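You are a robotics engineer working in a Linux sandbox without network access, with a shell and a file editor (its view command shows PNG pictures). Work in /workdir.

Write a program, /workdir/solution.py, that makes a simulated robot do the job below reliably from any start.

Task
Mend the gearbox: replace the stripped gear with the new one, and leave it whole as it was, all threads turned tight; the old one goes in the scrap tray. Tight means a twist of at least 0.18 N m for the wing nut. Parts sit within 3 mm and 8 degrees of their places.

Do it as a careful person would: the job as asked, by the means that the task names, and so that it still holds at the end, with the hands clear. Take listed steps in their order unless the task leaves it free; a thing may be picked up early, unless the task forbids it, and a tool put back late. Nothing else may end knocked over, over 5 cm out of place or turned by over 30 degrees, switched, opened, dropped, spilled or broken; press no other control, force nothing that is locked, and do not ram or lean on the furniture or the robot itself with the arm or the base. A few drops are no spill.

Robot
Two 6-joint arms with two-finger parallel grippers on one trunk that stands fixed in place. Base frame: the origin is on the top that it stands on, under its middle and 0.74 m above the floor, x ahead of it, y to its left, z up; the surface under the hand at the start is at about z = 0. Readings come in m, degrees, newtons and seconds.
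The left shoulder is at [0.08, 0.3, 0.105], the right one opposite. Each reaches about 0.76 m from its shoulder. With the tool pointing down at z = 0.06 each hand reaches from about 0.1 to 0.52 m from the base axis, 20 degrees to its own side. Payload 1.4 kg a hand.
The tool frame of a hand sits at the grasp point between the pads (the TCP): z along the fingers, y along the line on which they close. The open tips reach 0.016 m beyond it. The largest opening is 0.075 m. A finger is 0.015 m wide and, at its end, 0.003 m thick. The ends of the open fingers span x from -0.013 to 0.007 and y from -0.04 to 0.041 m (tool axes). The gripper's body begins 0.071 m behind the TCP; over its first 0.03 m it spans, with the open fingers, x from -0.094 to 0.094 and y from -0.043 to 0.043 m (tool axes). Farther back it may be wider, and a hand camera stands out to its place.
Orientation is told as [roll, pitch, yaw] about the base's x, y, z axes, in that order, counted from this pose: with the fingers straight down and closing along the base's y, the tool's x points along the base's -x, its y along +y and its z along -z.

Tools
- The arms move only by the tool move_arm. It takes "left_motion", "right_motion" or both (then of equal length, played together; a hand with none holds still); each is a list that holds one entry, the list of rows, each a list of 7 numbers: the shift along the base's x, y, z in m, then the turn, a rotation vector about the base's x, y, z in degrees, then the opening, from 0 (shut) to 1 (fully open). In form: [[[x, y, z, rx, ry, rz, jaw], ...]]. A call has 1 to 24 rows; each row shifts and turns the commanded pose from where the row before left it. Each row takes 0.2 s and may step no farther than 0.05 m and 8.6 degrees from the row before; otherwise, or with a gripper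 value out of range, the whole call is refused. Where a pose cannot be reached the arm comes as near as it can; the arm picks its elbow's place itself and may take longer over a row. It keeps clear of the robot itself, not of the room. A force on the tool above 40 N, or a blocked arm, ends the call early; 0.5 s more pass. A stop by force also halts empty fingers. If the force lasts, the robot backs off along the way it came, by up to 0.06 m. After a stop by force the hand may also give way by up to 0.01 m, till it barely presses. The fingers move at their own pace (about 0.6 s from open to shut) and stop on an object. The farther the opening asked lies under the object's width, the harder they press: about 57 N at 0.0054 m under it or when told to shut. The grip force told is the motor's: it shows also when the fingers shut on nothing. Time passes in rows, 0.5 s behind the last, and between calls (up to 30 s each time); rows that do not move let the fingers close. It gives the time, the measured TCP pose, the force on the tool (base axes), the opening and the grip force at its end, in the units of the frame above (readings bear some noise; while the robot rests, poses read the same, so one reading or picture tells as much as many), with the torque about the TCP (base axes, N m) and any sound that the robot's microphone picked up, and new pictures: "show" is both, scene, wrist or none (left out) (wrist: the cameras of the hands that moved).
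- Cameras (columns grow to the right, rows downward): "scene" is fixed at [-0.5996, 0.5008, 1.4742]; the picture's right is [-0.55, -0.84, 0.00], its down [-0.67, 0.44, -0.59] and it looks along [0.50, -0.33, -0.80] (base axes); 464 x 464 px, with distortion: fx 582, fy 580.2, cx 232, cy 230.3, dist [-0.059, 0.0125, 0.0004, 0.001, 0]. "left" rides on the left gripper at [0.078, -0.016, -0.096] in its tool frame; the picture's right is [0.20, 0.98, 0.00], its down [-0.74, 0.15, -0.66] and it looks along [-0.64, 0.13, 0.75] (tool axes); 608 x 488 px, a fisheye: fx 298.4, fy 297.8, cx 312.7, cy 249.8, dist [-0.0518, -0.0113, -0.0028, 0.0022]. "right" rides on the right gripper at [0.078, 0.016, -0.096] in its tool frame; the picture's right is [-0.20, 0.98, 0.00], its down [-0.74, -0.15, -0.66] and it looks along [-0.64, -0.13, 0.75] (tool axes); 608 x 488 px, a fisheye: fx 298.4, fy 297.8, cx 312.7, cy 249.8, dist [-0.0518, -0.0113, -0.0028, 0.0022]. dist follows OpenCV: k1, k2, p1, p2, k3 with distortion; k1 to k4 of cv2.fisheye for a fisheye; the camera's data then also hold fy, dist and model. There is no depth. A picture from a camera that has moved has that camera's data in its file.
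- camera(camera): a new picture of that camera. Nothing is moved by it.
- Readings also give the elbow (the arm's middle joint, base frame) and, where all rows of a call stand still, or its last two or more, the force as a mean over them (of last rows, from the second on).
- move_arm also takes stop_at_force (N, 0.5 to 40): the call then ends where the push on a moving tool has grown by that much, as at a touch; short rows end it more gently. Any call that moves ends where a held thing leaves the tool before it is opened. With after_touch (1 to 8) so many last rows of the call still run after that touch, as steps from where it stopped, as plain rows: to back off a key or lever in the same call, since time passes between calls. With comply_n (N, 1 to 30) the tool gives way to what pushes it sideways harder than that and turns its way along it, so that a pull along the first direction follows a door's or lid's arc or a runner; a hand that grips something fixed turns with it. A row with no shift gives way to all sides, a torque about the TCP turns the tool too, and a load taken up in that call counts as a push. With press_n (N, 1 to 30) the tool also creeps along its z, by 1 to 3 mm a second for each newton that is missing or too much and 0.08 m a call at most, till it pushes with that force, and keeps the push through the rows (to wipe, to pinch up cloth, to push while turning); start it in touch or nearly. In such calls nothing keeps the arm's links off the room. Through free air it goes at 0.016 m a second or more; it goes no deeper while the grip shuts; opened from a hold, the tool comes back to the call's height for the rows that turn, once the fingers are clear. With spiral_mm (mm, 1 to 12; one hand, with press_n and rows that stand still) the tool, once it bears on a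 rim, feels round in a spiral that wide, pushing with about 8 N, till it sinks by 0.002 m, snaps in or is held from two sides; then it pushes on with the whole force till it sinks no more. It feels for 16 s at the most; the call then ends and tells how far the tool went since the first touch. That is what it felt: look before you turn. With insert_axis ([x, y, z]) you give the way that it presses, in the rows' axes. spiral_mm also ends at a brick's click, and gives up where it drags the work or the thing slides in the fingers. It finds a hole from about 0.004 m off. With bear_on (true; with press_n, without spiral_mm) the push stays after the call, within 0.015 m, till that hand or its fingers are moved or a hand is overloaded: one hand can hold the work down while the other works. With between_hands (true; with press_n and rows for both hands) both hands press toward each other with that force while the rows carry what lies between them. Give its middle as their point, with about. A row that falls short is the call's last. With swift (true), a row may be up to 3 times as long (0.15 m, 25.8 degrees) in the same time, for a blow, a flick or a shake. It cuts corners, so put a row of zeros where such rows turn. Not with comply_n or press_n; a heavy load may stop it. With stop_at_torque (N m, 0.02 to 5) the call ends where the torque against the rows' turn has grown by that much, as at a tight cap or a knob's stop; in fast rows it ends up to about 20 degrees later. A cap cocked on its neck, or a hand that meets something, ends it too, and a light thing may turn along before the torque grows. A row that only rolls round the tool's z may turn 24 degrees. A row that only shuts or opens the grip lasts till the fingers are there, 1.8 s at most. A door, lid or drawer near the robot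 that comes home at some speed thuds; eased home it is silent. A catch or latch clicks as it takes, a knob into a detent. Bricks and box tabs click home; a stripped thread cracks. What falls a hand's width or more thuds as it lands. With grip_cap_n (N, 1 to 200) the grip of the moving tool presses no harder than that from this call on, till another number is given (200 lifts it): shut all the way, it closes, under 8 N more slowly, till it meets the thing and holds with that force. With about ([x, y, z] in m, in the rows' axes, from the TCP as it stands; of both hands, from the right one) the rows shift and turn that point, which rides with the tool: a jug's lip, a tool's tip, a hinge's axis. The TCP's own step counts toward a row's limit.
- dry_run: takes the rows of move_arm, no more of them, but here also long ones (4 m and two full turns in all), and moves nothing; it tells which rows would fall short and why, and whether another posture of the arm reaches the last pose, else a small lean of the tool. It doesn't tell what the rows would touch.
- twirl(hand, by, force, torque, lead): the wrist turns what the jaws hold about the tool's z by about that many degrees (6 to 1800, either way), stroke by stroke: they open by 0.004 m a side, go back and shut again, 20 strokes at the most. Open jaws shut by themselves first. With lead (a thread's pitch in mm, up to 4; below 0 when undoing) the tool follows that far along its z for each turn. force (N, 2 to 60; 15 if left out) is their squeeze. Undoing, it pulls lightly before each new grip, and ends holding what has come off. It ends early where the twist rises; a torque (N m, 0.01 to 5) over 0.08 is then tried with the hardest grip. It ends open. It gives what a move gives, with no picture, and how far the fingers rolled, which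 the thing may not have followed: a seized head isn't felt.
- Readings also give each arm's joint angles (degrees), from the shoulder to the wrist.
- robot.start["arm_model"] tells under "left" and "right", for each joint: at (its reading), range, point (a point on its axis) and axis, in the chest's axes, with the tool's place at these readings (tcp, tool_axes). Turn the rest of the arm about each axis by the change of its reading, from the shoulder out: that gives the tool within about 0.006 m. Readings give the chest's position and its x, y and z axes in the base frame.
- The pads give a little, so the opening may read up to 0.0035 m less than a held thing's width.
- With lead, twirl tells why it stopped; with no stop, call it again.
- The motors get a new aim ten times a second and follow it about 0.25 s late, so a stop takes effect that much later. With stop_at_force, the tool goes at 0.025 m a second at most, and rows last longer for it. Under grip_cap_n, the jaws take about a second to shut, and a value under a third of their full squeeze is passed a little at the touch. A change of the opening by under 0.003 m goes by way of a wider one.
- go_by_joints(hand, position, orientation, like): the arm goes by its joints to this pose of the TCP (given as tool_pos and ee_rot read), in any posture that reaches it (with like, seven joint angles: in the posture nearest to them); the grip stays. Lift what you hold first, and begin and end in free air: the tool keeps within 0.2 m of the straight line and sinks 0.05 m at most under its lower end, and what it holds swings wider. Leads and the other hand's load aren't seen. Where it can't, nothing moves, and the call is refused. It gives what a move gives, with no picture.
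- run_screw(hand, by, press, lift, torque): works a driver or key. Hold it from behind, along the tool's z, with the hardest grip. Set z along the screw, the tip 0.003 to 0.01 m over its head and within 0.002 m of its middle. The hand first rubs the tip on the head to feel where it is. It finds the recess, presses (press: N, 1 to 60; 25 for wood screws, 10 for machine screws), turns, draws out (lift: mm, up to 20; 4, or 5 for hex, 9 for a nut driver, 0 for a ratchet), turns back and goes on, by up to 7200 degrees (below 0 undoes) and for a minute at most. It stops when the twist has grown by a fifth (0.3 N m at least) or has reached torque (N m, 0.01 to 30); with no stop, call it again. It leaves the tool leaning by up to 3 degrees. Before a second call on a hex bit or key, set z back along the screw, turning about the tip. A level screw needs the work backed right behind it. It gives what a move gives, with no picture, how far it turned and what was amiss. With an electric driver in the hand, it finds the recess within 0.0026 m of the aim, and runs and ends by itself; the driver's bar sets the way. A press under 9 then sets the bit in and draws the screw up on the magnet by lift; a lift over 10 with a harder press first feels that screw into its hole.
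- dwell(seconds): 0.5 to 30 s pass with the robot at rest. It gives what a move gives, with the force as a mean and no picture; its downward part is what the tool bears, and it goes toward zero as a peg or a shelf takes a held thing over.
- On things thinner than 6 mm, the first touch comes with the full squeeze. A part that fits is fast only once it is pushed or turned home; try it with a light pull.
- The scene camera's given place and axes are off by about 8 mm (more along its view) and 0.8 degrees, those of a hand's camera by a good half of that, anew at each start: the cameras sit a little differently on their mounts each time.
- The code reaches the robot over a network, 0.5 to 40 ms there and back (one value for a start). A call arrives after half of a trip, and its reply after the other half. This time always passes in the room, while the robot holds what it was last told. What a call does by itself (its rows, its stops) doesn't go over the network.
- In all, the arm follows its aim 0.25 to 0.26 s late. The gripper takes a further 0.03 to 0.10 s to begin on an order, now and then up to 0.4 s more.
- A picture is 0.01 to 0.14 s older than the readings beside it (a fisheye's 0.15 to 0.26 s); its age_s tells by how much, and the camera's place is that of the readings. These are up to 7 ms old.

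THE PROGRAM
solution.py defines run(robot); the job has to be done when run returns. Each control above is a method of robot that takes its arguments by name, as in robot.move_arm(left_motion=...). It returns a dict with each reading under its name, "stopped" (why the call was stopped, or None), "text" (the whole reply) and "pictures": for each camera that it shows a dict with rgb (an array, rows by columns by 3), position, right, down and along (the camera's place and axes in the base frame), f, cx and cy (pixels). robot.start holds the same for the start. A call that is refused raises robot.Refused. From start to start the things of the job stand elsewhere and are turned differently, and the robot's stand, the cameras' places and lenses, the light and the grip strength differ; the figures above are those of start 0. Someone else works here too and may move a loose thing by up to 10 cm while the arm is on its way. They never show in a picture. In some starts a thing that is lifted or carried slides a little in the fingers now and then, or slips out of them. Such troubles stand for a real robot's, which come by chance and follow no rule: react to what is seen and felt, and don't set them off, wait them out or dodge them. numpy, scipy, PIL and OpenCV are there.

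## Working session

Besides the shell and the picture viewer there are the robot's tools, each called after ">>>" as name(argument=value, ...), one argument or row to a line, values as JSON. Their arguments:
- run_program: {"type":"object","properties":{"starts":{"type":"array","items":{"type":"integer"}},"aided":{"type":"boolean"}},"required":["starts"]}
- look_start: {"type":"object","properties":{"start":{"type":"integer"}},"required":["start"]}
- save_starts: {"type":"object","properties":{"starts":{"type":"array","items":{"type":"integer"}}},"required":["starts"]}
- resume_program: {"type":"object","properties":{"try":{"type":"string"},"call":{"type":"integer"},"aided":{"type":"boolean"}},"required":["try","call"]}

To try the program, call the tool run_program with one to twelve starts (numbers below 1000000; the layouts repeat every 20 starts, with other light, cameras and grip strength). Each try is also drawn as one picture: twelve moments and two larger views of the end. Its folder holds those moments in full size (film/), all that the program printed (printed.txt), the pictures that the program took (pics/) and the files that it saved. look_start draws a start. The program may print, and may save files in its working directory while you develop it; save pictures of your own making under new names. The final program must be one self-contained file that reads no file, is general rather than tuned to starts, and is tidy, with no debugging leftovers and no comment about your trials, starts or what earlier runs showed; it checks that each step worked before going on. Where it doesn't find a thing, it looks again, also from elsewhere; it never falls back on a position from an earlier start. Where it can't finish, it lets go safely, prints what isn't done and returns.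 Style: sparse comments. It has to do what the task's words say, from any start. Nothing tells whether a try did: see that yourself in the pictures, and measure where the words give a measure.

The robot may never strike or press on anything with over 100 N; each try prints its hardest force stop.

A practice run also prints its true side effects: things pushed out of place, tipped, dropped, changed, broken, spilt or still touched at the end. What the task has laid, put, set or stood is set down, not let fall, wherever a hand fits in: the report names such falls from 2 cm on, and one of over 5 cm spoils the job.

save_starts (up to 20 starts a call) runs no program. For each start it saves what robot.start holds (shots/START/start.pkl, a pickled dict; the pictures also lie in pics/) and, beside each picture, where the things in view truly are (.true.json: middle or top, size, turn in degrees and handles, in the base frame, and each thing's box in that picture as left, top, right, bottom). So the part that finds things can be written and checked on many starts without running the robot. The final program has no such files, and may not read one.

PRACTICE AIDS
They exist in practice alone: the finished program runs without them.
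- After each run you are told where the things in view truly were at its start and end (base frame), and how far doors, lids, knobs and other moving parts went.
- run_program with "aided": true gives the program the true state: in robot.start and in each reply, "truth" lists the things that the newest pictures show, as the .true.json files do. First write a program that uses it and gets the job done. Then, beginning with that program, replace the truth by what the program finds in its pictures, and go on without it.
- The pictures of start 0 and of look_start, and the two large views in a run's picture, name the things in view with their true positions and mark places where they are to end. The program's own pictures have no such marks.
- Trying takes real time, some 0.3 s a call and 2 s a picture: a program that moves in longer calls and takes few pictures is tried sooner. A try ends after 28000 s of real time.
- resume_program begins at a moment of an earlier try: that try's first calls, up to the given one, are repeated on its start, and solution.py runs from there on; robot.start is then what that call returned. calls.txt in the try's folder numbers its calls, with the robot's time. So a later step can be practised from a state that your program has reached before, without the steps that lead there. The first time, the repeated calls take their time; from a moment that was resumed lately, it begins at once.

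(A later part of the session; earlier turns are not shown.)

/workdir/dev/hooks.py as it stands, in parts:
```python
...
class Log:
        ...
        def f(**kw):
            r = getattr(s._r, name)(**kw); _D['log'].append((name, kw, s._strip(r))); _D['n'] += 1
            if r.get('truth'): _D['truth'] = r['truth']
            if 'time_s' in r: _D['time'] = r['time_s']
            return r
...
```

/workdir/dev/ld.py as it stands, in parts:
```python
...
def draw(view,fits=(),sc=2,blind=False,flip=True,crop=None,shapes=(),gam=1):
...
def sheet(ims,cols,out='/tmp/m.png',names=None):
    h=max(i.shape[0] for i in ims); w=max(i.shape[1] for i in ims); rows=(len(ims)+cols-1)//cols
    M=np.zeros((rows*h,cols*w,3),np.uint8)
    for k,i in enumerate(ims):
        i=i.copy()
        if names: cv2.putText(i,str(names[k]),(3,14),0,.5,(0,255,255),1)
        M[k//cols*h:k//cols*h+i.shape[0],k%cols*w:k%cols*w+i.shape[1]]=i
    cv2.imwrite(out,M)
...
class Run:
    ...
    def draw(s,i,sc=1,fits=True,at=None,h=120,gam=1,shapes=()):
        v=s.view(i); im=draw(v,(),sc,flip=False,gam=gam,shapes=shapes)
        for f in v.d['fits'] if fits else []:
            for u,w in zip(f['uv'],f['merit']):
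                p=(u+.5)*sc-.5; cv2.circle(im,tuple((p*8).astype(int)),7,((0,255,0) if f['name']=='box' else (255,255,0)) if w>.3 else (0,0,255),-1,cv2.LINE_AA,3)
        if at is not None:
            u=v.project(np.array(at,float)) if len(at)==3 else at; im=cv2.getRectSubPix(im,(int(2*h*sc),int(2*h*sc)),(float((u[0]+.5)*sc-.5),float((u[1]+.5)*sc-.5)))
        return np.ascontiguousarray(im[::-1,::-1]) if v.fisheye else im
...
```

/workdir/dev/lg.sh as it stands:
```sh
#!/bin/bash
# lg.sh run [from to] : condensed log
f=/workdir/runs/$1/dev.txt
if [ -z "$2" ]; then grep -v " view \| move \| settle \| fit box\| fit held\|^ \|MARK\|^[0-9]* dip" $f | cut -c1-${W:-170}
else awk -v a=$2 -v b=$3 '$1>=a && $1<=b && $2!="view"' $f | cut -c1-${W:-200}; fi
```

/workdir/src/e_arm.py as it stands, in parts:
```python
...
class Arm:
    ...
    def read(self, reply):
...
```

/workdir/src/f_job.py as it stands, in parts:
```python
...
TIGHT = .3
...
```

View /workdir/runs/017_start0/film.png

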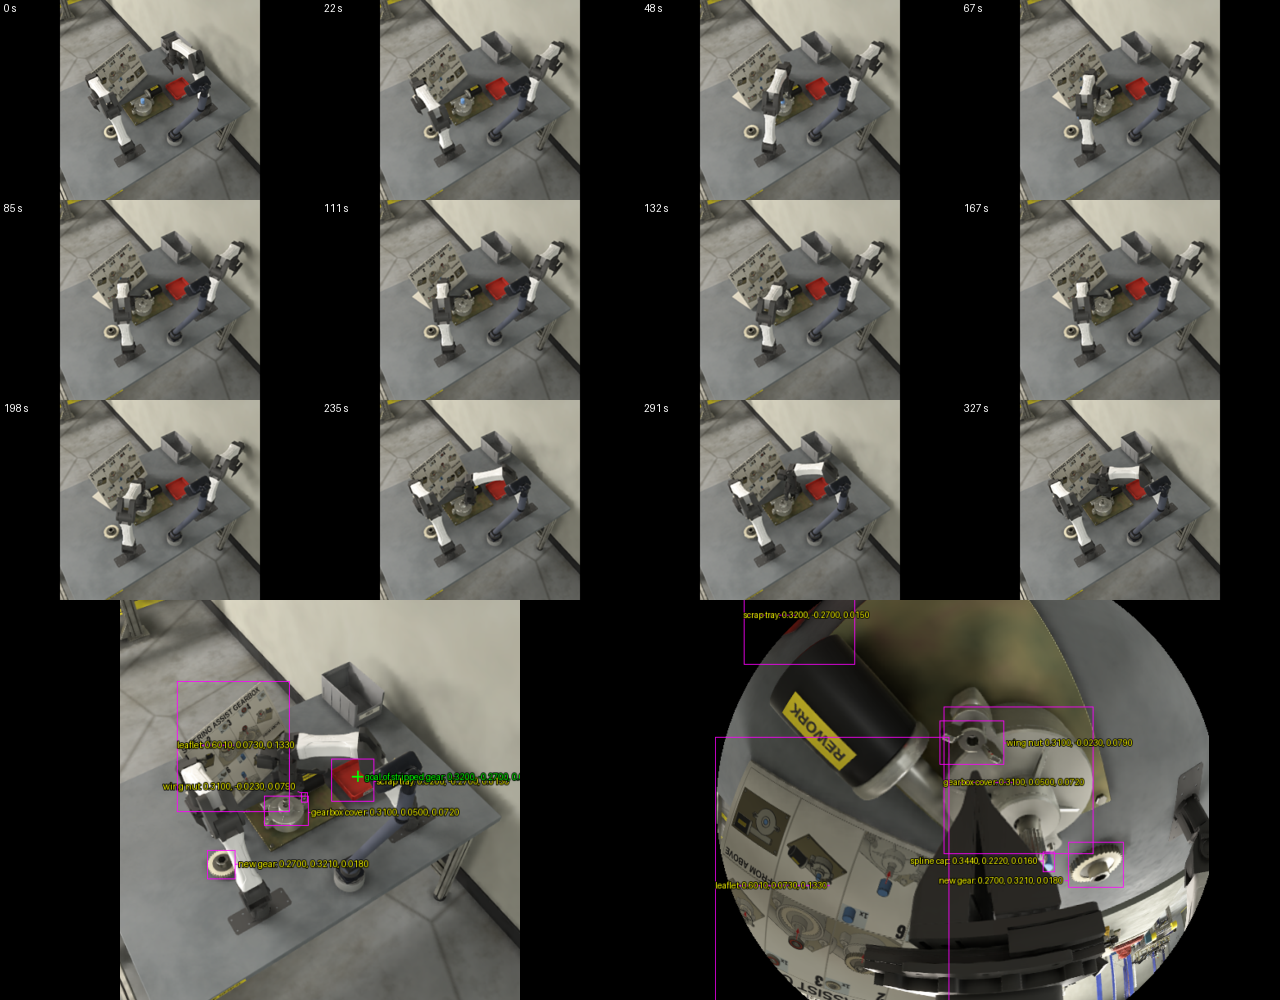

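```bash
cd /workdir; ls runs/017_start0/film; dev/lg.sh 017_start0 47 107; python - <<'EOF'
import cv2,glob,numpy as np
fs=sorted(glob.glob('/workdir/runs/017_start0/film/*'))
ims=[cv2.imread(f) for f in fs]; print([(f[-20:],i.shape) for f,i in zip(fs,ims)])
sel=[cv2.resize(ims[k][100:330,30:260],None,fx=2.8,fy=2.8,interpolation=cv2.INTER_CUBIC) for k in (4,5,6,7)]
cv2.imwrite('/tmp/m.png',np.vstack([np.hstack(sel[:2]),np.hstack(sel[2:])]))
EOF
```

```text
00_0s.png
01_22s.png
02_48s.png
03_67s.png
04_85s.png
05_111s.png
06_132s.png
07_167s.png
08_198s.png
09_235s.png
10_291s.png
11_327s.png
47 fit box 0.45 393 [-1.11  0.35  0.45  0.    0.12 -0.1 ]
47 fit cap 0.82 124 [ 34.25 172.3    0.94  -0.23   0.44   0.  ]
47 MARK s1
47 STEP 1 take off the first wing nut 63.7
48 move 10 [ 0.35  0.07  0.55 -0.22  0.12  0.34] [-2.3 -1.3 -2.6  0.3  0.2 -0. ] [3.7, -2.7, 1.7] 
49 fit box 0.65 562 [ 0.42 -0.19  0.08 -0.04 -0.02  0.07]
50 move 9 [ 0.55 -0.54  0.48 -0.15  0.14  0.15] [-3.1 -1.9  0.9 -0.  -0.3 -0.6] [4.2, -2.4, 1.7] 
51 move 4 [-0.09  0.17 -0.15  0.05 -0.03  0.56] [ 0.1  0.2 -0.3  0.   0.1  0.9] [0.9, 0.2, 1.0] 
52 fit box 0.65 360 [ 0.49 -1.59  0.43 -0.11 -0.08  0.03]
52 settle [ 0.6 -1.4 -0.  -0.1  0.   0.9]
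53 settle [-0.3 -0.2 -0.6  0.1  0.3  0.2]
55 move 7 [-0.5  -0.56 -0.5   0.98 -1.02  1.33] [-0.6  0.   6.1 -1.   0.7  2.4] [3.4, -2.3, -1.4] 
55 UNDO 0 0.0148 0.2 [3.4, -2.3, -1.4] [([0.31, 0.123, 0.073], 53.0, 0), ([0.31, -0.023, 0.073], -90.0, 0)]
57 move 8 [-0.02  0.16  0.24 -0.24 -0.83 -1.42] [-0.7 -2.7 -2.7 -0.6  0.8 -1.8] [4.2, -2.4, 2.7] 
57 settle [-0.7 -2.7 -2.7 -0.6  0.8 -1.8]
58 settle [-3.  -1.9 -3.3 -0.7  1.2 -0.3]
61 move 8 [-0.4  -1.17 -0.28  0.76 -0.58  1.51] [ 0.   0.6  7.9 -0.9 -0.2  2.5] [2.6, -1.4, -2.8] 
61 UNDO 1 0.0148 0.5 [2.6, -1.4, -2.8] [([0.31, 0.123, 0.074], -129.0, 0), ([0.31, -0.023, 0.073], -90.0, 0)]
63 move 8 [ 0.3  -0.09  0.3   1.48 -0.22 -1.38] [-7.3  3.3 -0.9  1.3  1.7 -2.2] [5.9, -2.4, 3.3] 
63 settle [-7.3  3.3 -0.9  1.3  1.7 -2.2]
64 settle [-6.1  2.2 -1.9  0.9  1.1 -0.6]
67 move 8 [-0.23 -0.73 -0.7   1.35 -0.9   1.4 ] [-2.3 -0.8  7.8 -0.9  0.7  2.1] [4.6, -0.5, -0.8] 
67 UNDO 2 0.0148 0.5 [4.6, -0.5, -0.8] [([0.31, 0.123, 0.074], 52.0, 0), ([0.31, -0.023, 0.073], -90.0, 0)]
69 move 8 [ 0.09  0.33 -0.24  0.72 -0.54 -1.61] [-2.3 -0.9 -1.1  0.3  1.2 -2.2] [4.7, -0.5, 4.4] 
71 move 8 [-0.42 -0.56 -0.76  1.2  -0.79  0.87] [-0.9  0.5  7.1 -0.8  0.5  1.7] [4.5, -1.9, -0.5] 
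71 UNDO 3 0.0148 0.8 [4.5, -1.9, -0.5] [([0.31, 0.123, 0.075], -121.0, 0), ([0.31, -0.023, 0.073], -90.0, 0)]
73 move 8 [ 0.35  0.12 -0.23  0.94 -0.48 -1.39] [-4.2 -1.3  0.   0.4  1.2 -2.3] [5.6, -2.0, 2.7] 
73 settle [-4.2 -1.3  0.   0.4  1.2 -2.3]
74 settle [-6.3 -1.  -0.4  0.   1.7 -0.9]
77 move 8 [-0.21 -0.66 -0.86  1.63 -1.    1.63] [-3.1 -1.   8.2 -0.9  1.   2.4] [7.3, 1.0, -0.5] 
77 UNDO 4 0.014 0.8 [7.3, 1.0, -0.5] [([0.31, 0.123, 0.075], 71.0, 0), ([0.31, -0.023, 0.073], -90.0, 0)]
79 move 8 [ 0.08 -0.05  0.34 -0.75 -0.46 -1.06] [ 1.  -3.7 -1.8 -0.8 -0.1 -1.5] [5.8, -0.7, 3.5] 
79 settle [ 1.  -3.7 -1.8 -0.8 -0.1 -1.5]
80 settle [-0.6 -3.7 -2.4 -1.   0.4 -0.1]
83 SHORT time_s: 119.5 | left_tool_pos: [0.3077, 0.1153, 0.0837] | left_ee_rot: [-0.1, -0.6, -115.1] | left_force: [-5.6, 10.2, -2.8] | left_moment: [-2.71, -1.73, -1.6] | left_width: 0.0137 | left_gr
83 move 8 [-15.78  -4.04   2.83  -0.3    0.81 152.83] [  2.1   1.7   9.9   3.2  -0.3 168.2] [-5.6, 10.2, -2.8] 
83 UNDO 5 0.0137 -0.0 [-5.6, 10.2, -2.8] [([0.31, 0.123, 0.075], 82.0, 0), ([0.31, -0.023, 0.073], -90.0, 0)]
85 move 1 [-0.56  0.38 -0.94 -1.83  1.3  -0.81] [16.3 -4.1  2.6 -0.9 -3.1 -0.4] [2.7, -1.7, 4.4] 
85 settle [16.3 -4.1  2.6 -0.9 -3.1 -0.4]
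86 settle [12.2 -0.9  3.3 -0.1 -2.1  0.6]
89 SHORT time_s: 126.2 | left_tool_pos: [0.3057, 0.1106, 0.0824] | left_ee_rot: [-1.3, -4.3, -111.8] | left_force: [-15.0, 24.4, -8.0] | left_moment: [-4.87, -3.73, -4.75] | left_width: 0.0088 | left_
89 move 8 [-14.65  -4.66   3.7   -0.44   4.75 150.9 ] [  4.1   6.6  11.4   7.2   3.5 164.7] [-15.0, 24.4, -8.0] 
89 UNDO 6 0.0088 0.3 [-15.0, 24.4, -8.0] [([0.31, 0.123, 0.075], 58.0, 0), ([0.31, -0.023, 0.073], -90.0, 0)]
91 move 1 [-1.66  1.92 -3.06 -0.2   0.01  2.27] [16.3 -0.5  3.4 -0.9 -1.   5.2] [1.1, -2.7, 3.8] 
91 settle [16.3 -0.5  3.4 -0.9 -1.   5.2]
92 settle [ 9.8  3.2  3.5 -0.6  0.   6.3]
95 SHORT time_s: 133.2 | left_tool_pos: [0.3078, 0.1132, 0.0829] | left_ee_rot: [-1.2, -0.5, -119.3] | left_force: [0.0, 1.6, 1.3] | left_moment: [-0.95, -0.6, -1.12] | left_width: 0.0137 | left_grasp
95 move 9 [-16.49  -4.76   3.28  -1.28   1.07 156.9 ] [  2.    3.7  11.7   4.7  -1.3 172.3] [0.0, 1.6, 1.3] 
95 UNDO 7 0.0137 0.3 [0.0, 1.6, 1.3] [([0.31, 0.123, 0.075], 76.0, 0), ([0.31, -0.023, 0.073], -90.0, 0)]
97 move 1 [-0.23  0.62 -1.43 -0.46  1.89 -2.39] [14.2 -2.   4.3  0.6 -2.6 -2.9] [2.8, -2.4, 0.7] 
97 settle [14.2 -2.   4.3  0.6 -2.6 -2.9]
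98 settle [13.  -0.5  3.8  0.5 -2.1 -1.7]
101 SHORT time_s: 139.9 | left_tool_pos: [0.3087, 0.1175, 0.0819] | left_ee_rot: [-0.3, -0.6, -116.2] | left_force: [-13.4, 20.0, -7.2] | left_moment: [-4.18, -3.02, -3.93] | left_width: 0.0139 | left
101 move 8 [-15.8   -3.94   1.98   0.1    1.05 154.37] [  1.1  -0.5  13.2   3.5  -0.4 169.3] [-13.4, 20.0, -7.2] 
101 UNDO 8 0.0139 -0.3 [-13.4, 20.0, -7.2] [([0.31, 0.123, 0.076], 82.0, 0), ([0.31, -0.023, 0.073], -90.0, 0)]
103 move 1 [ 0.27 -0.32 -0.31 -1.5   0.72 -0.87] [ 8.2 -6.9  3.  -1.2 -2.4 -1.6] [2.4, 0.0, 3.2] 
103 settle [ 8.2 -6.9  3.  -1.2 -2.4 -1.6]
104 settle [ 5.6 -5.9  1.9 -0.9 -1.8 -0.1]
107 move 8 [ 0.46 -2.3   0.19  0.15  0.93  1.4 ] [-0.4 -0.3 10.2  0.1 -2.3  1.1] [3.2, -0.5, -4.0] 
107 UNDO 9 0.014 0.6 [3.2, -0.5, -4.0] [([0.31, 0.123, 0.076], -108.0, 0), ([0.31, -0.023, 0.073], -90.0, 0)]
[('tart0/film/00_0s.png', (400, 640, 3)), ('art0/film/01_22s.png', (400, 640, 3)), ('art0/film/02_48s.png', (400, 640, 3)), ('art0/film/03_67s.png', (400, 640, 3)), ('art0/film/04_85s.png', (400, 640, 3)), ('rt0/film/05_111s.png', (400, 640, 3)), ('rt0/film/06_132s.png', (400, 640, 3)), ('rt0/film/07_167s.png', (400, 640, 3)), ('rt0/film/08_198s.png', (400, 640, 3)), ('rt0/film/09_235s.png', (400, 640, 3)), ('rt0/film/10_291s.png', (400, 640, 3)), ('rt0/film/11_327s.png', (400, 640, 3))]
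```

View /tmp/m.png

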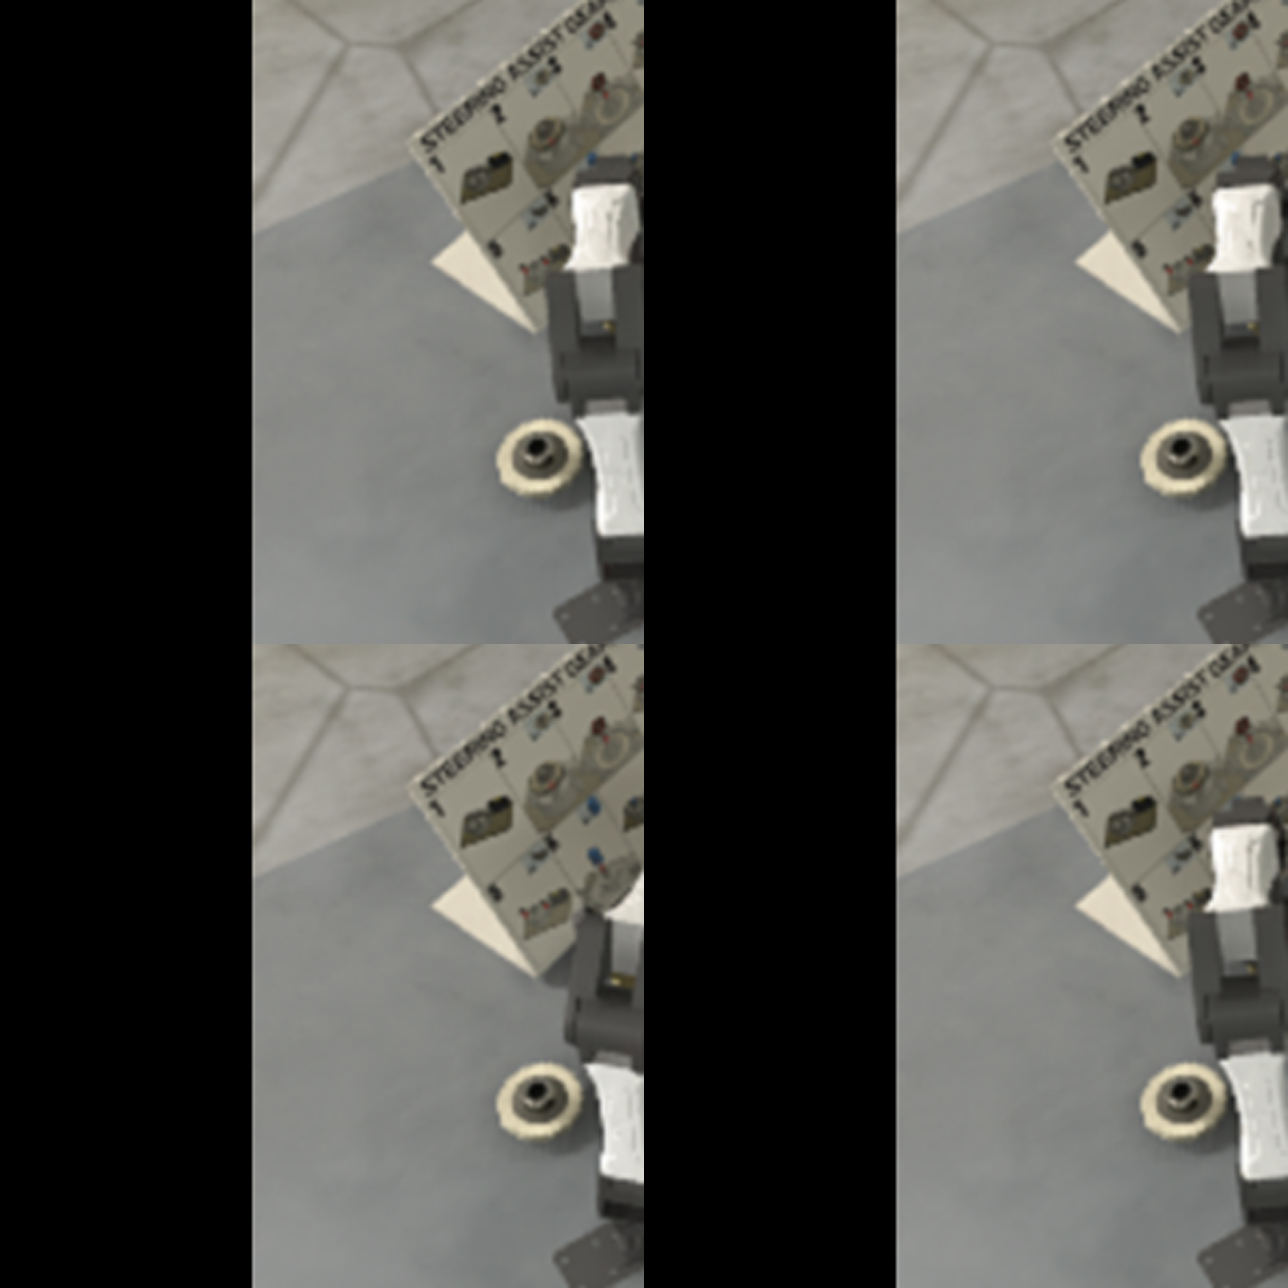

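```bash
cd /workdir; python - <<'EOF'
import cv2,glob,numpy as np
def crop(f,x,y): return cv2.resize(cv2.imread(f)[y-100:y+100,x-100:x+100],None,fx=2.1,fy=2.1,interpolation=cv2.INTER_CUBIC)
a=sorted(glob.glob('/workdir/runs/014_start2/film/*')); b=sorted(glob.glob('/workdir/runs/017_start0/film/*')); c=sorted(glob.glob('/workdir/runs/016_start2/film/*'))
sel=[crop(a[7],330,150),crop(a[8],330,150),crop(a[5],230,110),crop(b[0],240,200),crop(b[4],270,200),crop(b[6],270,200),crop(c[2],310,150),crop(c[5],310,150),crop(c[11],310,150)]
cv2.imwrite('/tmp/m.png',np.vstack([np.hstack(sel[i:i+3]) for i in (0,3,6)]))
EOF
```

```text
(no output)
```

View /tmp/m.png

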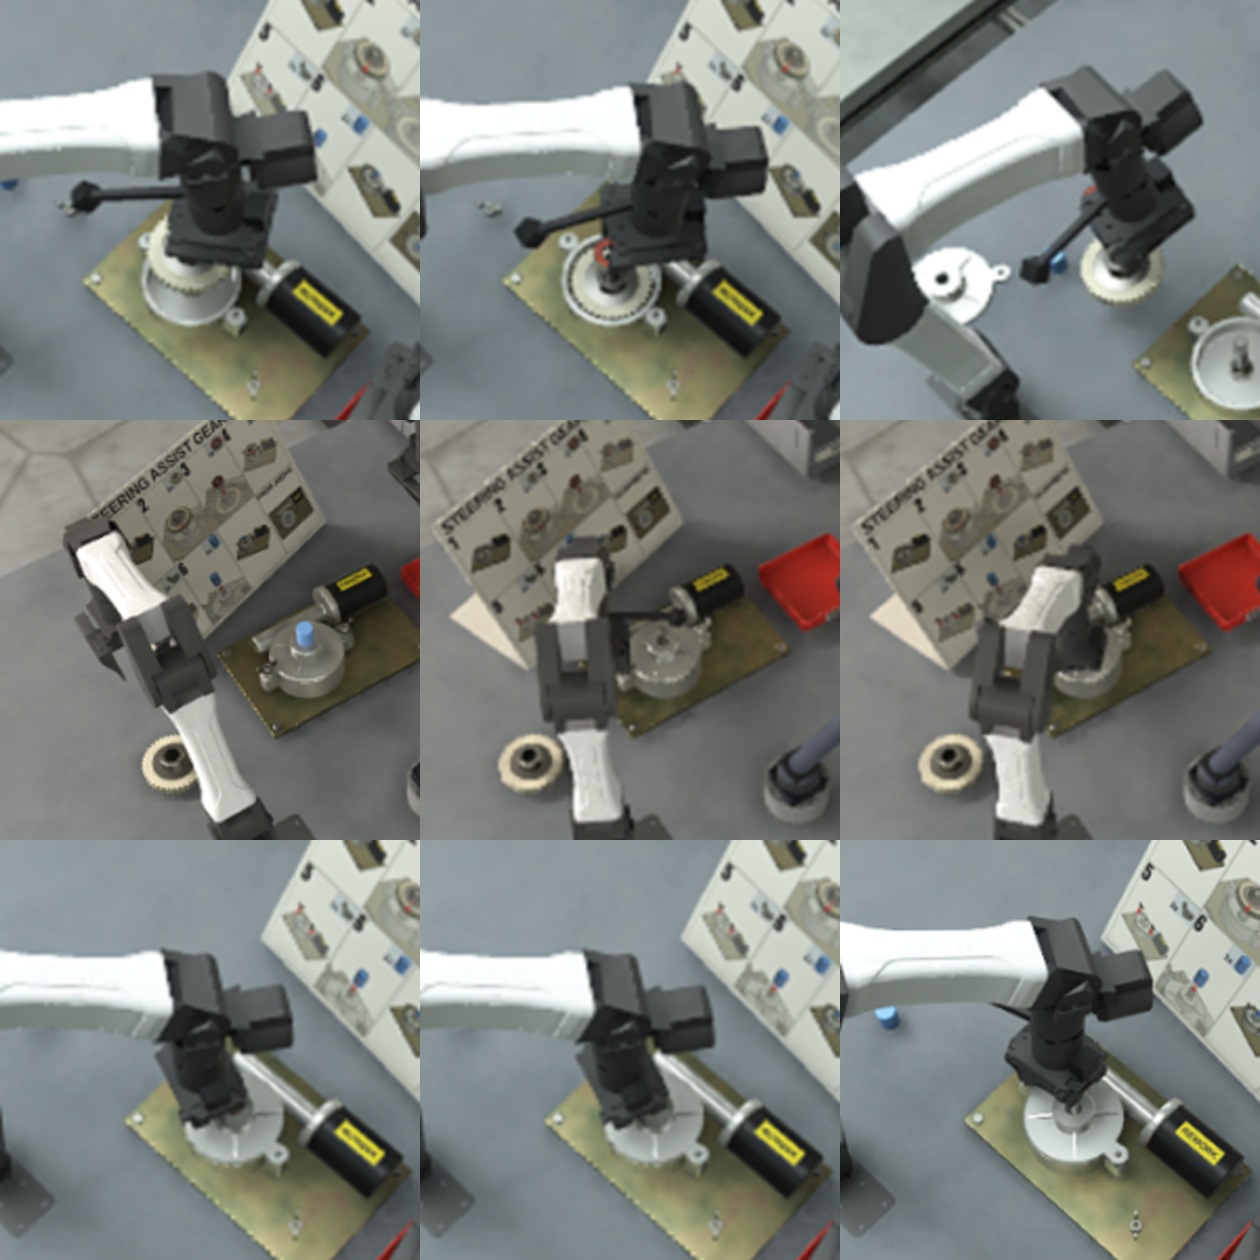

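```bash
cd /workdir; cat > dev/lg.sh <<'EOF'
#!/bin/bash
# lg.sh run [from to] : condensed log
f=/workdir/runs/$1/dev.txt
if [ -z "$2" ]; then grep -v " view \| move \| settle \| fit box\| fit held\|^ \|MARK\|^[0-9]* dip\|UNDO\| RUN \|TIGHT" $f | sed 's/| left_joint.*stops so/| stops so/;s/| right_joint.*stops so/| stops so/' | cut -c1-${W:-170}
else awk -v a=$2 -v b=$3 '$1>=a && $1<=b && $2!="view"' $f | cut -c1-${W:-170}; fi
EOF
for s in 4 8 17; do echo == $s; W=330 dev/lg.sh 017_start$s; grep -B1 -A1 UNDO runs/017_start$s/dev.txt | awk '/UNDO/{printf "%s|u%s w%s r%s ", $1,$3,$4,$5; getline; sub(/.*\] \[/,"",$0); next_line=$0; print ""}' >/dev/null; python - <<EOF
import re
L=[l for l in open('runs/017_start$s/dev.txt') if ' view ' not in l]
out=[]
for i,l in enumerate(L):
    if 'UNDO' in l:
        p=l.split(); m=re.findall(r'\[([^\]]*)\]',L[i+1]); e=m[1].split()[:3] if ' move ' in L[i+1] else ''
        out.append(f"{p[2]}:r{p[4]} {','.join(e)}")
print(' | '.join(out))
EOF
done
```

```text
== 4
30 tray [ 0.0172 -0.3268] 0.98
30 fit new gear 0.16 390 [-222.87  681.35   -0.52    0.03    0.09   60.19]
30 fit new gear 0.18 377 [ 87.17 652.9    0.61  -0.12  -0.06  30.8 ]
30 fit new gear 0.02 357 [127.7  256.81  -0.81   0.    -0.01   4.99]
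32 fit new gear 0.68 373 [-143.93  269.89    2.22    0.13    0.08    0.76]
32 STEP 0 take off the cap 48.8
50 fit cap 0.93 124 [-117.01 -478.59    1.88   -0.12    0.15    0.  ]
50 STEP 1 take off the first wing nut 75.2
118 fit first wing nut 0.6 182 [-216.43 -447.75    0.01   -0.12    0.14  166.51]
118 STEP 2 take off the second wing nut 203.8
184 fit second wing nut 0.61 184 [ -39.34 -503.75   -0.31   -0.02    0.07   16.88]
184 STEP 3 take off the cover 328.0
196 Traceback (most recent call last):
<run_path>.Trouble: there is no room for the cover

196 real 612 sim 342.4
0:r0.1 1.,1.7,-2.8 | 1:r0.3 2.3,0.7,0.8 | 2:r0.0 0.2,2.4,-0.3 | 3:r0.4 1.,0.9,-0.7 | 4:r0.0 0.2,0.6,0.3 | 5:r-0.2 1.2,1.6,-0.4 | 6:r-0.1 0.2,2.,0.8 | 7:r0.1 2.5,0.2,-0.1 | 8:r0.1 0.5,1.6,0.2 | 9:r0.2 1.3,-0.3,1.2 | 10:r0.2 1.6,1.9,-0.1 | 11:r0.1 1.8,0.9,0.1 | 12:r7.0 0.6,0.9,-1.1 | 0:r0.0 2.1,-0.2,-2.5 | 1:r0.3 1.4,1.1,-1.3 | 2:r0.1 1.7,-1.1,-1. | 3:r0.2 2.9,-1.4,-0.6 | 4:r0.4 1.8,-0.8,-0.8 | 5:r0.5 1.3,-0.2,-0.4 | 6:r0.4 0.9,-0.4,-0.8 | 7:r0.5 0.9,-1.1,-0.1 | 8:r0.3 0.4,0.6,-0.6 | 9:r0.4 2.5,-0.7,-0.9 | 10:r0.2 0.8,-0.5,0.5 | 11:r0.6 1.2,-0.1,-0.2 | 12:r8.0 -0.2,0.3,-0.2
== 8
14 SHORT time_s: 20.4 | right_tool_pos: [0.1983, -0.5324, 0.1435] | right_ee_rot: [-1.7, -5.6, -58.1] | right_force: [0.2, 0.0, -0.3] | right_moment: [0.05, 0.04, 0.04] | right_width: 0.075 | right_grasp_force: 0.1 | stops so far: 1 | stopped in row 8 (right hand): the arm was blocked (forearm on something outside); the commande
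30 tray [ 0.0129 -0.3184] 0.97
30 fit new gear 0.15 295 [-112.46  629.71    1.95   -0.25   -0.01   24.87]
30 fit new gear 0.74 378 [ 79.04 269.37  -0.1    0.57   0.47  17.32]
30 STEP 0 take off the cap 39.0
48 fit cap 0.91 125 [ -3.39 176.68   1.82  -0.     0.13   0.  ]
48 STEP 1 take off the first wing nut 64.3
116 fit first wing nut 0.61 184 [-68.47 158.04  -0.01  -0.08   0.18  97.48]
116 STEP 2 take off the second wing nut 180.5
179 fit second wing nut 0.72 173 [-52.95 264.68   1.21  -0.02   0.12  85.06]
179 STEP 3 take off the cover 293.2
196 fit cover 0.66 430 [-128.22  412.83    2.33   -0.07    0.48   49.45]
196 STEP 4 take off the bearing 316.9
213 fit bearing 0.9 200 [  1.74 344.73   1.84   0.14  -0.    -0.  ]
213 STEP 5 scrap the stripped gear 340.3
227 tray [ 0.0209 -0.3344] 0.43
234 fit stripped gear 0.69 374 [  26.98 -331.77    5.19   -0.23    0.48   17.61]
234 STEP 6 fit the new gear 369.9
236 fit new gear 0.67 379 [ 78.66 268.9    1.86   0.35   0.16  19.95]
238 fit new gear 0.63 328 [ 78.64 269.87   1.59   0.37   0.13  19.93]
255 ENTER new gear [ -1.1  -0.3 113.1   0.4   2.2   0. ]
261 SEAT new gear [-0.6  0.1 35.4 -0.3  0.6  0.9] [([0.36, 0.1, 0.052], 93.0, 1)]
264 SEAT new gear [-0.7  0.3 33.9  0.3  1.   1.4] [([0.36, 0.1, 0.051], 92.0, 0)]
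267 STEP 7 fit the bearing 407.8
269 fit bearing 0.86 200 [  0.81 344.3    1.08   0.19  -0.04  -0.  ]
271 fit bearing 0.86 200 [  1.18 344.69   1.     0.06  -0.17  -0.  ]
286 ENTER bearing [  0.   -0.1 113.3   1.4   2.    0.3]
288 SEAT bearing [ 0.2  0.  69.   0.1  0.4  0.4] []
291 STEP 8 fit the cover 436.9
293 fit cover 0.67 429 [-129.42  413.66    1.76    0.02    0.47   49.6 ]
295 fit cover 0.65 410 [-127.69  413.39    1.48    0.16    0.4    49.37]
312 ENTER cover [ -0.8   0.7 111.5   1.6   2.1   0. ]
318 SEAT cover [ 0.2 -0.2 56.3  0.1  0.2 -0.2] []
321 STEP 9 fit the first wing nut 473.9
323 fit first wing nut 0.55 183 [-67.15 157.18  -0.49   0.03   0.17  98.46]
325 fit first wing nut 0.56 177 [-68.33 157.71   0.38  -0.2    0.18  98.19]
343 SHORT time_s: 499.7 | left_tool_pos: [0.3654, 0.1829, 0.0825] | left_ee_rot: [-2.4, -2.6, 77.1] | left_force: [0.2, -0.5, 0.7] | left_moment: [-0.04, 0.05, 0.03] | left_width: 0.0 | left_grasp_force: 39.4 | stops so far: 1 | stopped in row 8 (left hand): the held thing left the tool; the commanded pose is now the measured on
348 Traceback (most recent call last):
<run_path>.Lost: the first wing nut has slipped out of the fingers

348 real 938 sim 507.6
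0:r0.3 -4.7,2.2,-0.8 | 1:r0.9 1.6,-2.8,-0.4 | 2:r0.6 0.2,-0.5,-0.7 | 3:r0.9 3.4,-2.,-0.5 | 4:r0.8 -1.2,-0.8,-0.1 | 5:r0.2 -3.4,-0.6,1. | 6:r1.0 1.1,-1.4,-2.1 | 7:r0.6 0.1,0.9,-1.6 | 8:r0.5 0.4,-3.1,0.5 | 9:r0.4 1.6,1.5,-1.2 | 10:r0.8 0.9,-3.3,-1.3 | 11:r6.1 0.6,-0.,0.7 | 0:r0.2 1.3,1.3,-1.7 | 1:r0.9 0.4,1.,-1.1 | 2:r0.8 -0.5,0.6,-1.4 | 3:r0.8 0.1,1.8,-1.7 | 4:r0.6 -0.,1.4,-3.4 | 5:r1.0 -1.8,-0.4,-0.7 | 6:r0.8 -2.2,-1.2,-0.6 | 7:r0.9 -0.1,1.1,-1.5 | 8:r0.8 -1.9,-0.9,-0.2 | 9:r0.8 0.3,-0.5,-1. | 10:r1.0 -0.6,0.8,-0.3 | 11:r6.8 -0.2,2.7,-0.5
== 17
30 tray [ 0.0164 -0.3252] 0.76
30 fit new gear 0.2 357 [-221.32  676.54    1.24   -0.19   -0.04   45.21]
30 fit new gear 0.04 358 [  4.94 603.05   0.36  -0.07   0.02  25.  ]
30 fit new gear 0.73 336 [ 18.4  185.51   1.34   0.14  -0.11  39.22]
30 STEP 0 take off the cap 40.7
47 fit cap 0.9 124 [ 98.36 305.77   3.06   0.1    0.17   0.  ]
47 STEP 1 take off the first wing nut 67.8
68 SHORT time_s: 99.5 | left_tool_pos: [0.253, 0.0583, 0.0798] | left_ee_rot: [1.3, -3.8, -115.2] | left_force: [-2.1, 4.6, -0.6] | left_moment: [-2.25, -0.96, -0.76] | left_width: 0.0137 | left_grasp_force: 52.9 | stops so far: 1, the hardest at 48 N | stopped in row 5 (left hand): the force on the tool passed its limit at 48 N
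74 SHORT time_s: 106.1 | left_tool_pos: [0.2544, 0.0623, 0.0795] | left_ee_rot: [1.1, -1.8, -117.4] | left_force: [-3.6, 7.2, 0.3] | left_moment: [-2.57, -1.14, -1.1] | left_width: 0.0148 | left_grasp_force: 52.7 | stops so far: 2, the hardest at 56 N | stopped in row 5 (left hand): the force on the tool passed its limit at 56 N
126 fit first wing nut 0.6 181 [ 55.01 399.25   2.27  -0.11   0.25 132.12]
126 STEP 2 take off the second wing nut 197.1
194 fit second wing nut 0.52 182 [ -16.51 -519.9    -1.18    0.08    0.17   26.63]
194 STEP 3 take off the cover 321.6
211 fit cover 0.69 429 [-71.04 507.41   6.07   0.27   0.09  59.19]
211 STEP 4 take off the bearing 346.2
228 fit bearing 0.91 199 [ 20.   300.17   2.35   0.16  -0.07   0.  ]
228 STEP 5 scrap the stripped gear 369.6
242 tray [ 0.0124 -0.3172] 0.5
249 fit stripped gear 0.64 385 [  11.98 -318.99    5.02   -0.31    0.47    5.2 ]
249 STEP 6 fit the new gear 398.9
251 fit new gear 0.69 396 [ 17.82 185.03   2.48   0.33   0.13  38.15]
253 fit new gear 0.65 327 [ 17.9  184.99   1.95   0.33   0.13  38.63]
269 ENTER new gear [ -0.3   0.3 114.3   0.7   2.2 -60.3]
275 SEAT new gear [ -3.4   5.   35.4   0.8   1.3 -59.5] [([0.26, 0.0, 0.051], -150.0, 1)]
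278 SEAT new gear [ -0.6   0.6  34.2   0.2   0.4 -59.6] [([0.26, 0.0, 0.051], -150.0, 0)]
281 SEAT new gear [ -0.5   0.2  34.1   0.2  -0.1 -59.8] [([0.26, 0.0, 0.051], -150.0, 0)]
284 STEP 7 fit the bearing 440.2
286 fit bearing 0.87 199 [ 20.52 300.07   2.25   0.04  -0.09  -0.  ]
288 fit bearing 0.83 199 [ 21.51 300.03   0.93   0.23  -0.27   0.  ]
306 ENTER bearing [  0.   -0.4 111.5   1.7   1.9   0.3]
308 SEAT bearing [ 0.2 -0.  68.8 -0.2  0.1  0.3] []
311 STEP 8 fit the cover 472.0
313 fit cover 0.07 391 [-55.08 507.24  -1.19   0.01  -0.   109.09]
313 fit cover 0.75 273 [-106.68  434.82    4.73    0.53   -0.32   58.18]
315 fit cover 0.7 428 [-106.49  435.4     4.09    0.34    0.03   58.13]
316 SHORT time_s: 483.2 | left_tool_pos: [0.1533, 0.4451, 0.0491] | left_ee_rot: [-0.7, -7.8, 56.5] | left_force: [-0.9, 0.7, 2.1] | left_moment: [-0.06, 0.0, -0.01] | left_width: 0.0716 | left_grasp_force: 0.1 | stops so far: 2, the hardest at 56 N
317 fit cover 0.64 413 [-104.26  436.15    3.73    0.81   -0.44   57.64]
318 SHORT time_s: 484.5 | left_tool_pos: [0.1537, 0.4455, 0.049] | left_ee_rot: [-0.7, -7.9, 56.5] | left_force: [-1.1, 0.1, 1.7] | left_moment: [-0.07, 0.03, 0.03] | left_width: 0.0716 | left_grasp_force: 0.0 | stops so far: 2, the hardest at 56 N
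319 SHORT time_s: 485.2 | left_tool_pos: [0.1537, 0.4455, 0.0489] | left_ee_rot: [-0.7, -7.9, 56.5] | left_force: [-0.8, -0.1, 1.6] | left_moment: [-0.05, 0.01, -0.02] | left_width: 0.0716 | left_grasp_force: 0.1 | stops so far: 2, the hardest at 56 N
320 SHORT time_s: 485.9 | left_tool_pos: [0.1537, 0.4454, 0.0489] | left_ee_rot: [-0.7, -7.9, 56.4] | left_force: [-1.0, 0.6, 2.3] | left_moment: [-0.07, 0.01, 0.0] | left_width: 0.0716 | left_grasp_force: 0.2 | stops so far: 2, the hardest at 56 N
321 SHORT time_s: 487.2 | left_tool_pos: [0.1514, 0.4474, 0.0503] | left_ee_rot: [0.4, -7.8, 56.1] | left_force: [-2.4, 0.6, 4.4] | left_moment: [-0.05, 0.05, 0.01] | left_width: 0.0 | left_grasp_force: 41.0 | stops so far: 2, the hardest at 56 N
325 fit cover 0.66 425 [-113.43  441.1     4.05    0.47   -0.32   57.03]
326 SHORT time_s: 493.3 | left_tool_pos: [0.1583, 0.44, 0.0501] | left_ee_rot: [-0.8, -6.1, 51.8] | left_force: [2.2, -1.4, 8.2] | left_moment: [0.04, 0.23, 0.07] | left_width: 0.0716 | left_grasp_force: 0.1 | stops so far: 2, the hardest at 56 N
327 fit cover 0.68 406 [-116.21  441.93    4.33    0.59   -0.06   57.76]
328 SHORT time_s: 494.5 | left_tool_pos: [0.1582, 0.4401, 0.05] | left_ee_rot: [-0.8, -6.1, 51.9] | left_force: [2.7, -1.3, 8.5] | left_moment: [0.03, 0.39, 0.09] | left_width: 0.0716 | left_grasp_force: 0.0 | stops so far: 2, the hardest at 56 N
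329 SHORT time_s: 495.2 | left_tool_pos: [0.1582, 0.4401, 0.05] | left_ee_rot: [-0.8, -6.1, 51.9] | left_force: [3.7, -1.6, 9.0] | left_moment: [0.08, 0.35, 0.05] | left_width: 0.0716 | left_grasp_force: 0.0 | stops so far: 2, the hardest at 56 N
330 SHORT time_s: 495.9 | left_tool_pos: [0.1582, 0.4401, 0.05] | left_ee_rot: [-0.8, -6.1, 51.9] | left_force: [4.0, -1.6, 8.9] | left_moment: [0.08, 0.35, 0.09] | left_width: 0.0716 | left_grasp_force: 0.0 | stops so far: 2, the hardest at 56 N
335 fit cover 0.12 426 [-110.54  439.28   -0.14   -0.03    0.02   84.76]
335 fit cover 0.66 426 [-137.68  461.65    4.89    0.73   -0.36   57.56]
337 fit cover 0.67 425 [-138.24  461.36    4.93    0.76   -0.37   57.37]
339 fit cover 0.6 408 [-138.35  461.09    4.33    0.86   -0.37   57.69]
358 ENTER cover [ -2.2   3.4 113.4   2.3   0.9   0.2]
364 SEAT cover [ 0.   0.6 56.3  0.1  0.  -0.2] []
367 STEP 9 fit the first wing nut 538.7
369 fit first wing nut 0.43 186 [ 54.98 402.3    1.75   0.11   0.06 145.86]
369 fit first wing nut 0.43 186 [ 54.98 402.3    1.75   0.11   0.06 145.86]
371 Traceback (most recent call last):
<run_path>.Trouble: the first wing nut is not to be seen

371 real 1013 sim 543.6
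0:r0.7 -11.,0.2,-4.7 | 1:r0.9 -3.8,-2.4,-3.2 | 2:r-0.1 11.,-10.3,0.3 | 3:r0.2 6.7,-6.6,1.4 | 4:r1.3 -4.4,-0.3,-3.1 | 5:r1.1 0.3,-1.2,-0.6 | 6:r1.4 1.,-0.9,0. | 7:r1.4 2.9,-0.3,-0. | 8:r1.2 1.5,-0.2,-0.7 | 9:r1.1 1.2,0.,-0.3 | 10:r1.2 2.5,0.2,0.1 | 11:r1.2 1.7,-0.6,0.7 | 12:r1.3 0.5,-0.3,-0.2 | 13:r7.9 -0.,-1.7,-0.1 | 0:r0.4 2.2,-0.5,1. | 1:r0.1 -1.5,2.2,1.2 | 2:r0.3 -1.1,1.,-0.8 | 3:r0.6 -0.9,0.3,-0.1 | 4:r0.0 0.8,1.1,-0.4 | 5:r0.3 1.2,1.1,-0.2 | 6:r0.4 -0.,0.3,0.1 | 7:r0.3 0.5,0.1,0.7 | 8:r0.3 0.3,-0.4,-0.9 | 9:r0.4 0.3,-0.2,-1.1 | 10:r0.5 0.8,0.7,0.9 | 11:r0.3 1.4,0.1,0.7 | 12:r7.5 1.1,0.1,1.6
```

```bash
cd /workdir; W=200 dev/lg.sh 017_start8 326 348 | grep -v settle; grep "^343 SHORT" runs/017_start8/dev.txt | cut -c1-700; W=200 dev/lg.sh 017_start0 198 208;  grep "^316 SHORT" runs/017_start17/dev.txt | cut -c280-900; python - <<'EOF'
exec(open('dev/ld.py').read())
R=Run('017_start17'); n=len(R.views)
a=R.draw(n-3,sc=3,at=(.055,.4,.01),h=70); a2=R.draw(n-3,sc=3,at=(.055,.4,.01),h=70,fits=False)
R=Run('017_start8'); n=len(R.views)
b=R.draw(n-1,sc=1); c=R.draw(6,sc=1)
sc=cv2.imread(sorted(glob.glob('runs/017_start8/film/*'))[1])
sc2=cv2.imread('shots/8/pics/000_scene.png')
sheet([a,a2,b,c,sc,sc2],2)
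EOF
```

```text
330 fit box 0.56 269 [ 0.22  0.18 -0.33  0.03  0.06 -0.01]
331 move 4 [ 0.01 -0.08  0.75 -0.14 -0.06  0.02] [-3.4  0.2 -2.4  0.   0.5  0. ] [-0.2, -0.4, -2.5] 
332 move 10 [ 0.34  0.86 -0.57  0.57 -0.19 -0.59] [-1.2 -2.3 -2.3  0.2  1.  -1.1] [2.3, -1.4, 0.3] 
333 fit box 0.62 706 [ 0.58 -0.86  0.18 -0.03  0.   -0.04]
334 move 2 [ 0.39 -1.15  0.63 -0.19 -0.16  0.07] [-3.  -2.5  4.1 -0.5 -0.7 -0.4] [0.5, 0.9, 1.1] 
335 fit box 0.57 693 [-0.92  0.52 -0.17  0.14  0.08 -0.15]
342 dip [-0.9 -0.9  1.1  0.3 -1.8 -0.1] [-4.6, 1.4, 1.3] 
343 SHORT time_s: 499.7 | left_tool_pos: [0.3654, 0.1829, 0.0825] | left_ee_rot: [-2.4, -2.6, 77.1] | left_force: [0.2, -0.5, 0.7] | left_moment: [-0.04, 0.05, 0.03] | left_width: 0.0 | left_grasp_for
343 move 7 [ 0.84  0.68 -0.82  1.2  -3.    0.67] [ -5.3 -13.4   1.9  -2.7   1.9  -0.4] [0.2, -0.5, 0.7] 
345 move 23 [ 0.24 -0.86  0.34  3.77  0.92  1.17] [-16.2  11.2   4.3   2.8   2.5   1.1] [6.1, -2.5, 0.8] 
346 move 3 [ 0.04 -0.17  1.   -0.83 -0.05  0.48] [-1.3  0.2 -3.5 -0.1 -0.   0.5] [0.1, -0.1, -3.2] 
348 MARK fail
348 Traceback (most recent call last):
348 real 938 sim 507.6
343 SHORT time_s: 499.7 | left_tool_pos: [0.3654, 0.1829, 0.0825] | left_ee_rot: [-2.4, -2.6, 77.1] | left_force: [0.2, -0.5, 0.7] | left_moment: [-0.04, 0.05, 0.03] | left_width: 0.0 | left_grasp_force: 39.4 | left_joint angles: [14.6, 9.8, 0.0, 103.1, 64.7, 92.7, 91.6] | left joints allow a turn about the tool's z of: [220.0, -20.0] | stops so far: 1 | stopped in row 8 (left hand): the held thing left the tool; the commanded pose is now the measured one
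198 move 8 [ 0.34 -0.57 -0.7   0.57  0.53 -0.31] [-0.1  1.8  7.3  0.2 -0.9  0.9] [2.5, 4.4, -1.0] 
198 UNDO 11 0.014 0.3 [2.5, 4.4, -1.0] [([0.39, 0.297, 0.01], -162.0, 0), ([0.31, -0.023, 0.079], 119.0, 0)]
200 move 8 [-0.04  0.23 -0.1   0.07  0.1   1.12] [ 1.2  0.4 -1.1 -0.2  0.1 -1.5] [2.8, 2.9, 0.5] 
202 move 8 [ 0.23 -0.4  -0.01  0.01  0.39 -0.31] [-0.2  0.9  3.   0.1 -0.6  0.7] [3.2, 3.6, 0.6] 
202 UNDO 12 0.014 4.4 [3.2, 3.6, 0.6] [([0.39, 0.297, 0.01], -162.0, 0), ([0.31, -0.022, 0.083], -61.0, 0)]
204 move 8 [-0.01 -0.09 -0.05  0.06  0.05  0.9 ] [ 0.7  0.5  0.8  0.  -0.1 -1.2] [3.7, 4.3, 1.0] 
206 SHORT time_s: 325.6 | right_tool_pos: [0.3101, -0.0049, 0.0927] | right_ee_rot: [-0.3, -8.1, 80.6] | right_force: [-4.7, -3.9, -1.4] | right_moment: [0.07, 0.04, 0.0] | right_width: 0.0 | right_gr
206 move 8 [  3.35  -6.84   9.42   1.56   0.71 -53.49] [ -6.6 -11.4   3.7  -4.5   0.1  56.6] [-4.7, -3.9, -1.4] 
206 UNDO 13 0.0 6.0 [-4.7, -3.9, -1.4] [([0.39, 0.297, 0.01], -162.0, 0), ([0.31, -0.023, 0.079], -61.0, 0)]
207 move 4 [  0.85  -1.65   1.47  -0.41  -0.57 -13.67] [ 0.7 -0.1  4.5  0.4 -0.8 16.2] [-4.3, -5.3, -3.1] 
left hand out of reach, approached as far as the arm can: row 4 (row 4: the arm would meet the robot's body; short by 0.009 m and 1.0 degrees) | left joints allow a turn about the tool's z of: [0.0, -130.0] | stops so far: 2, the hardest at 56 N
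```

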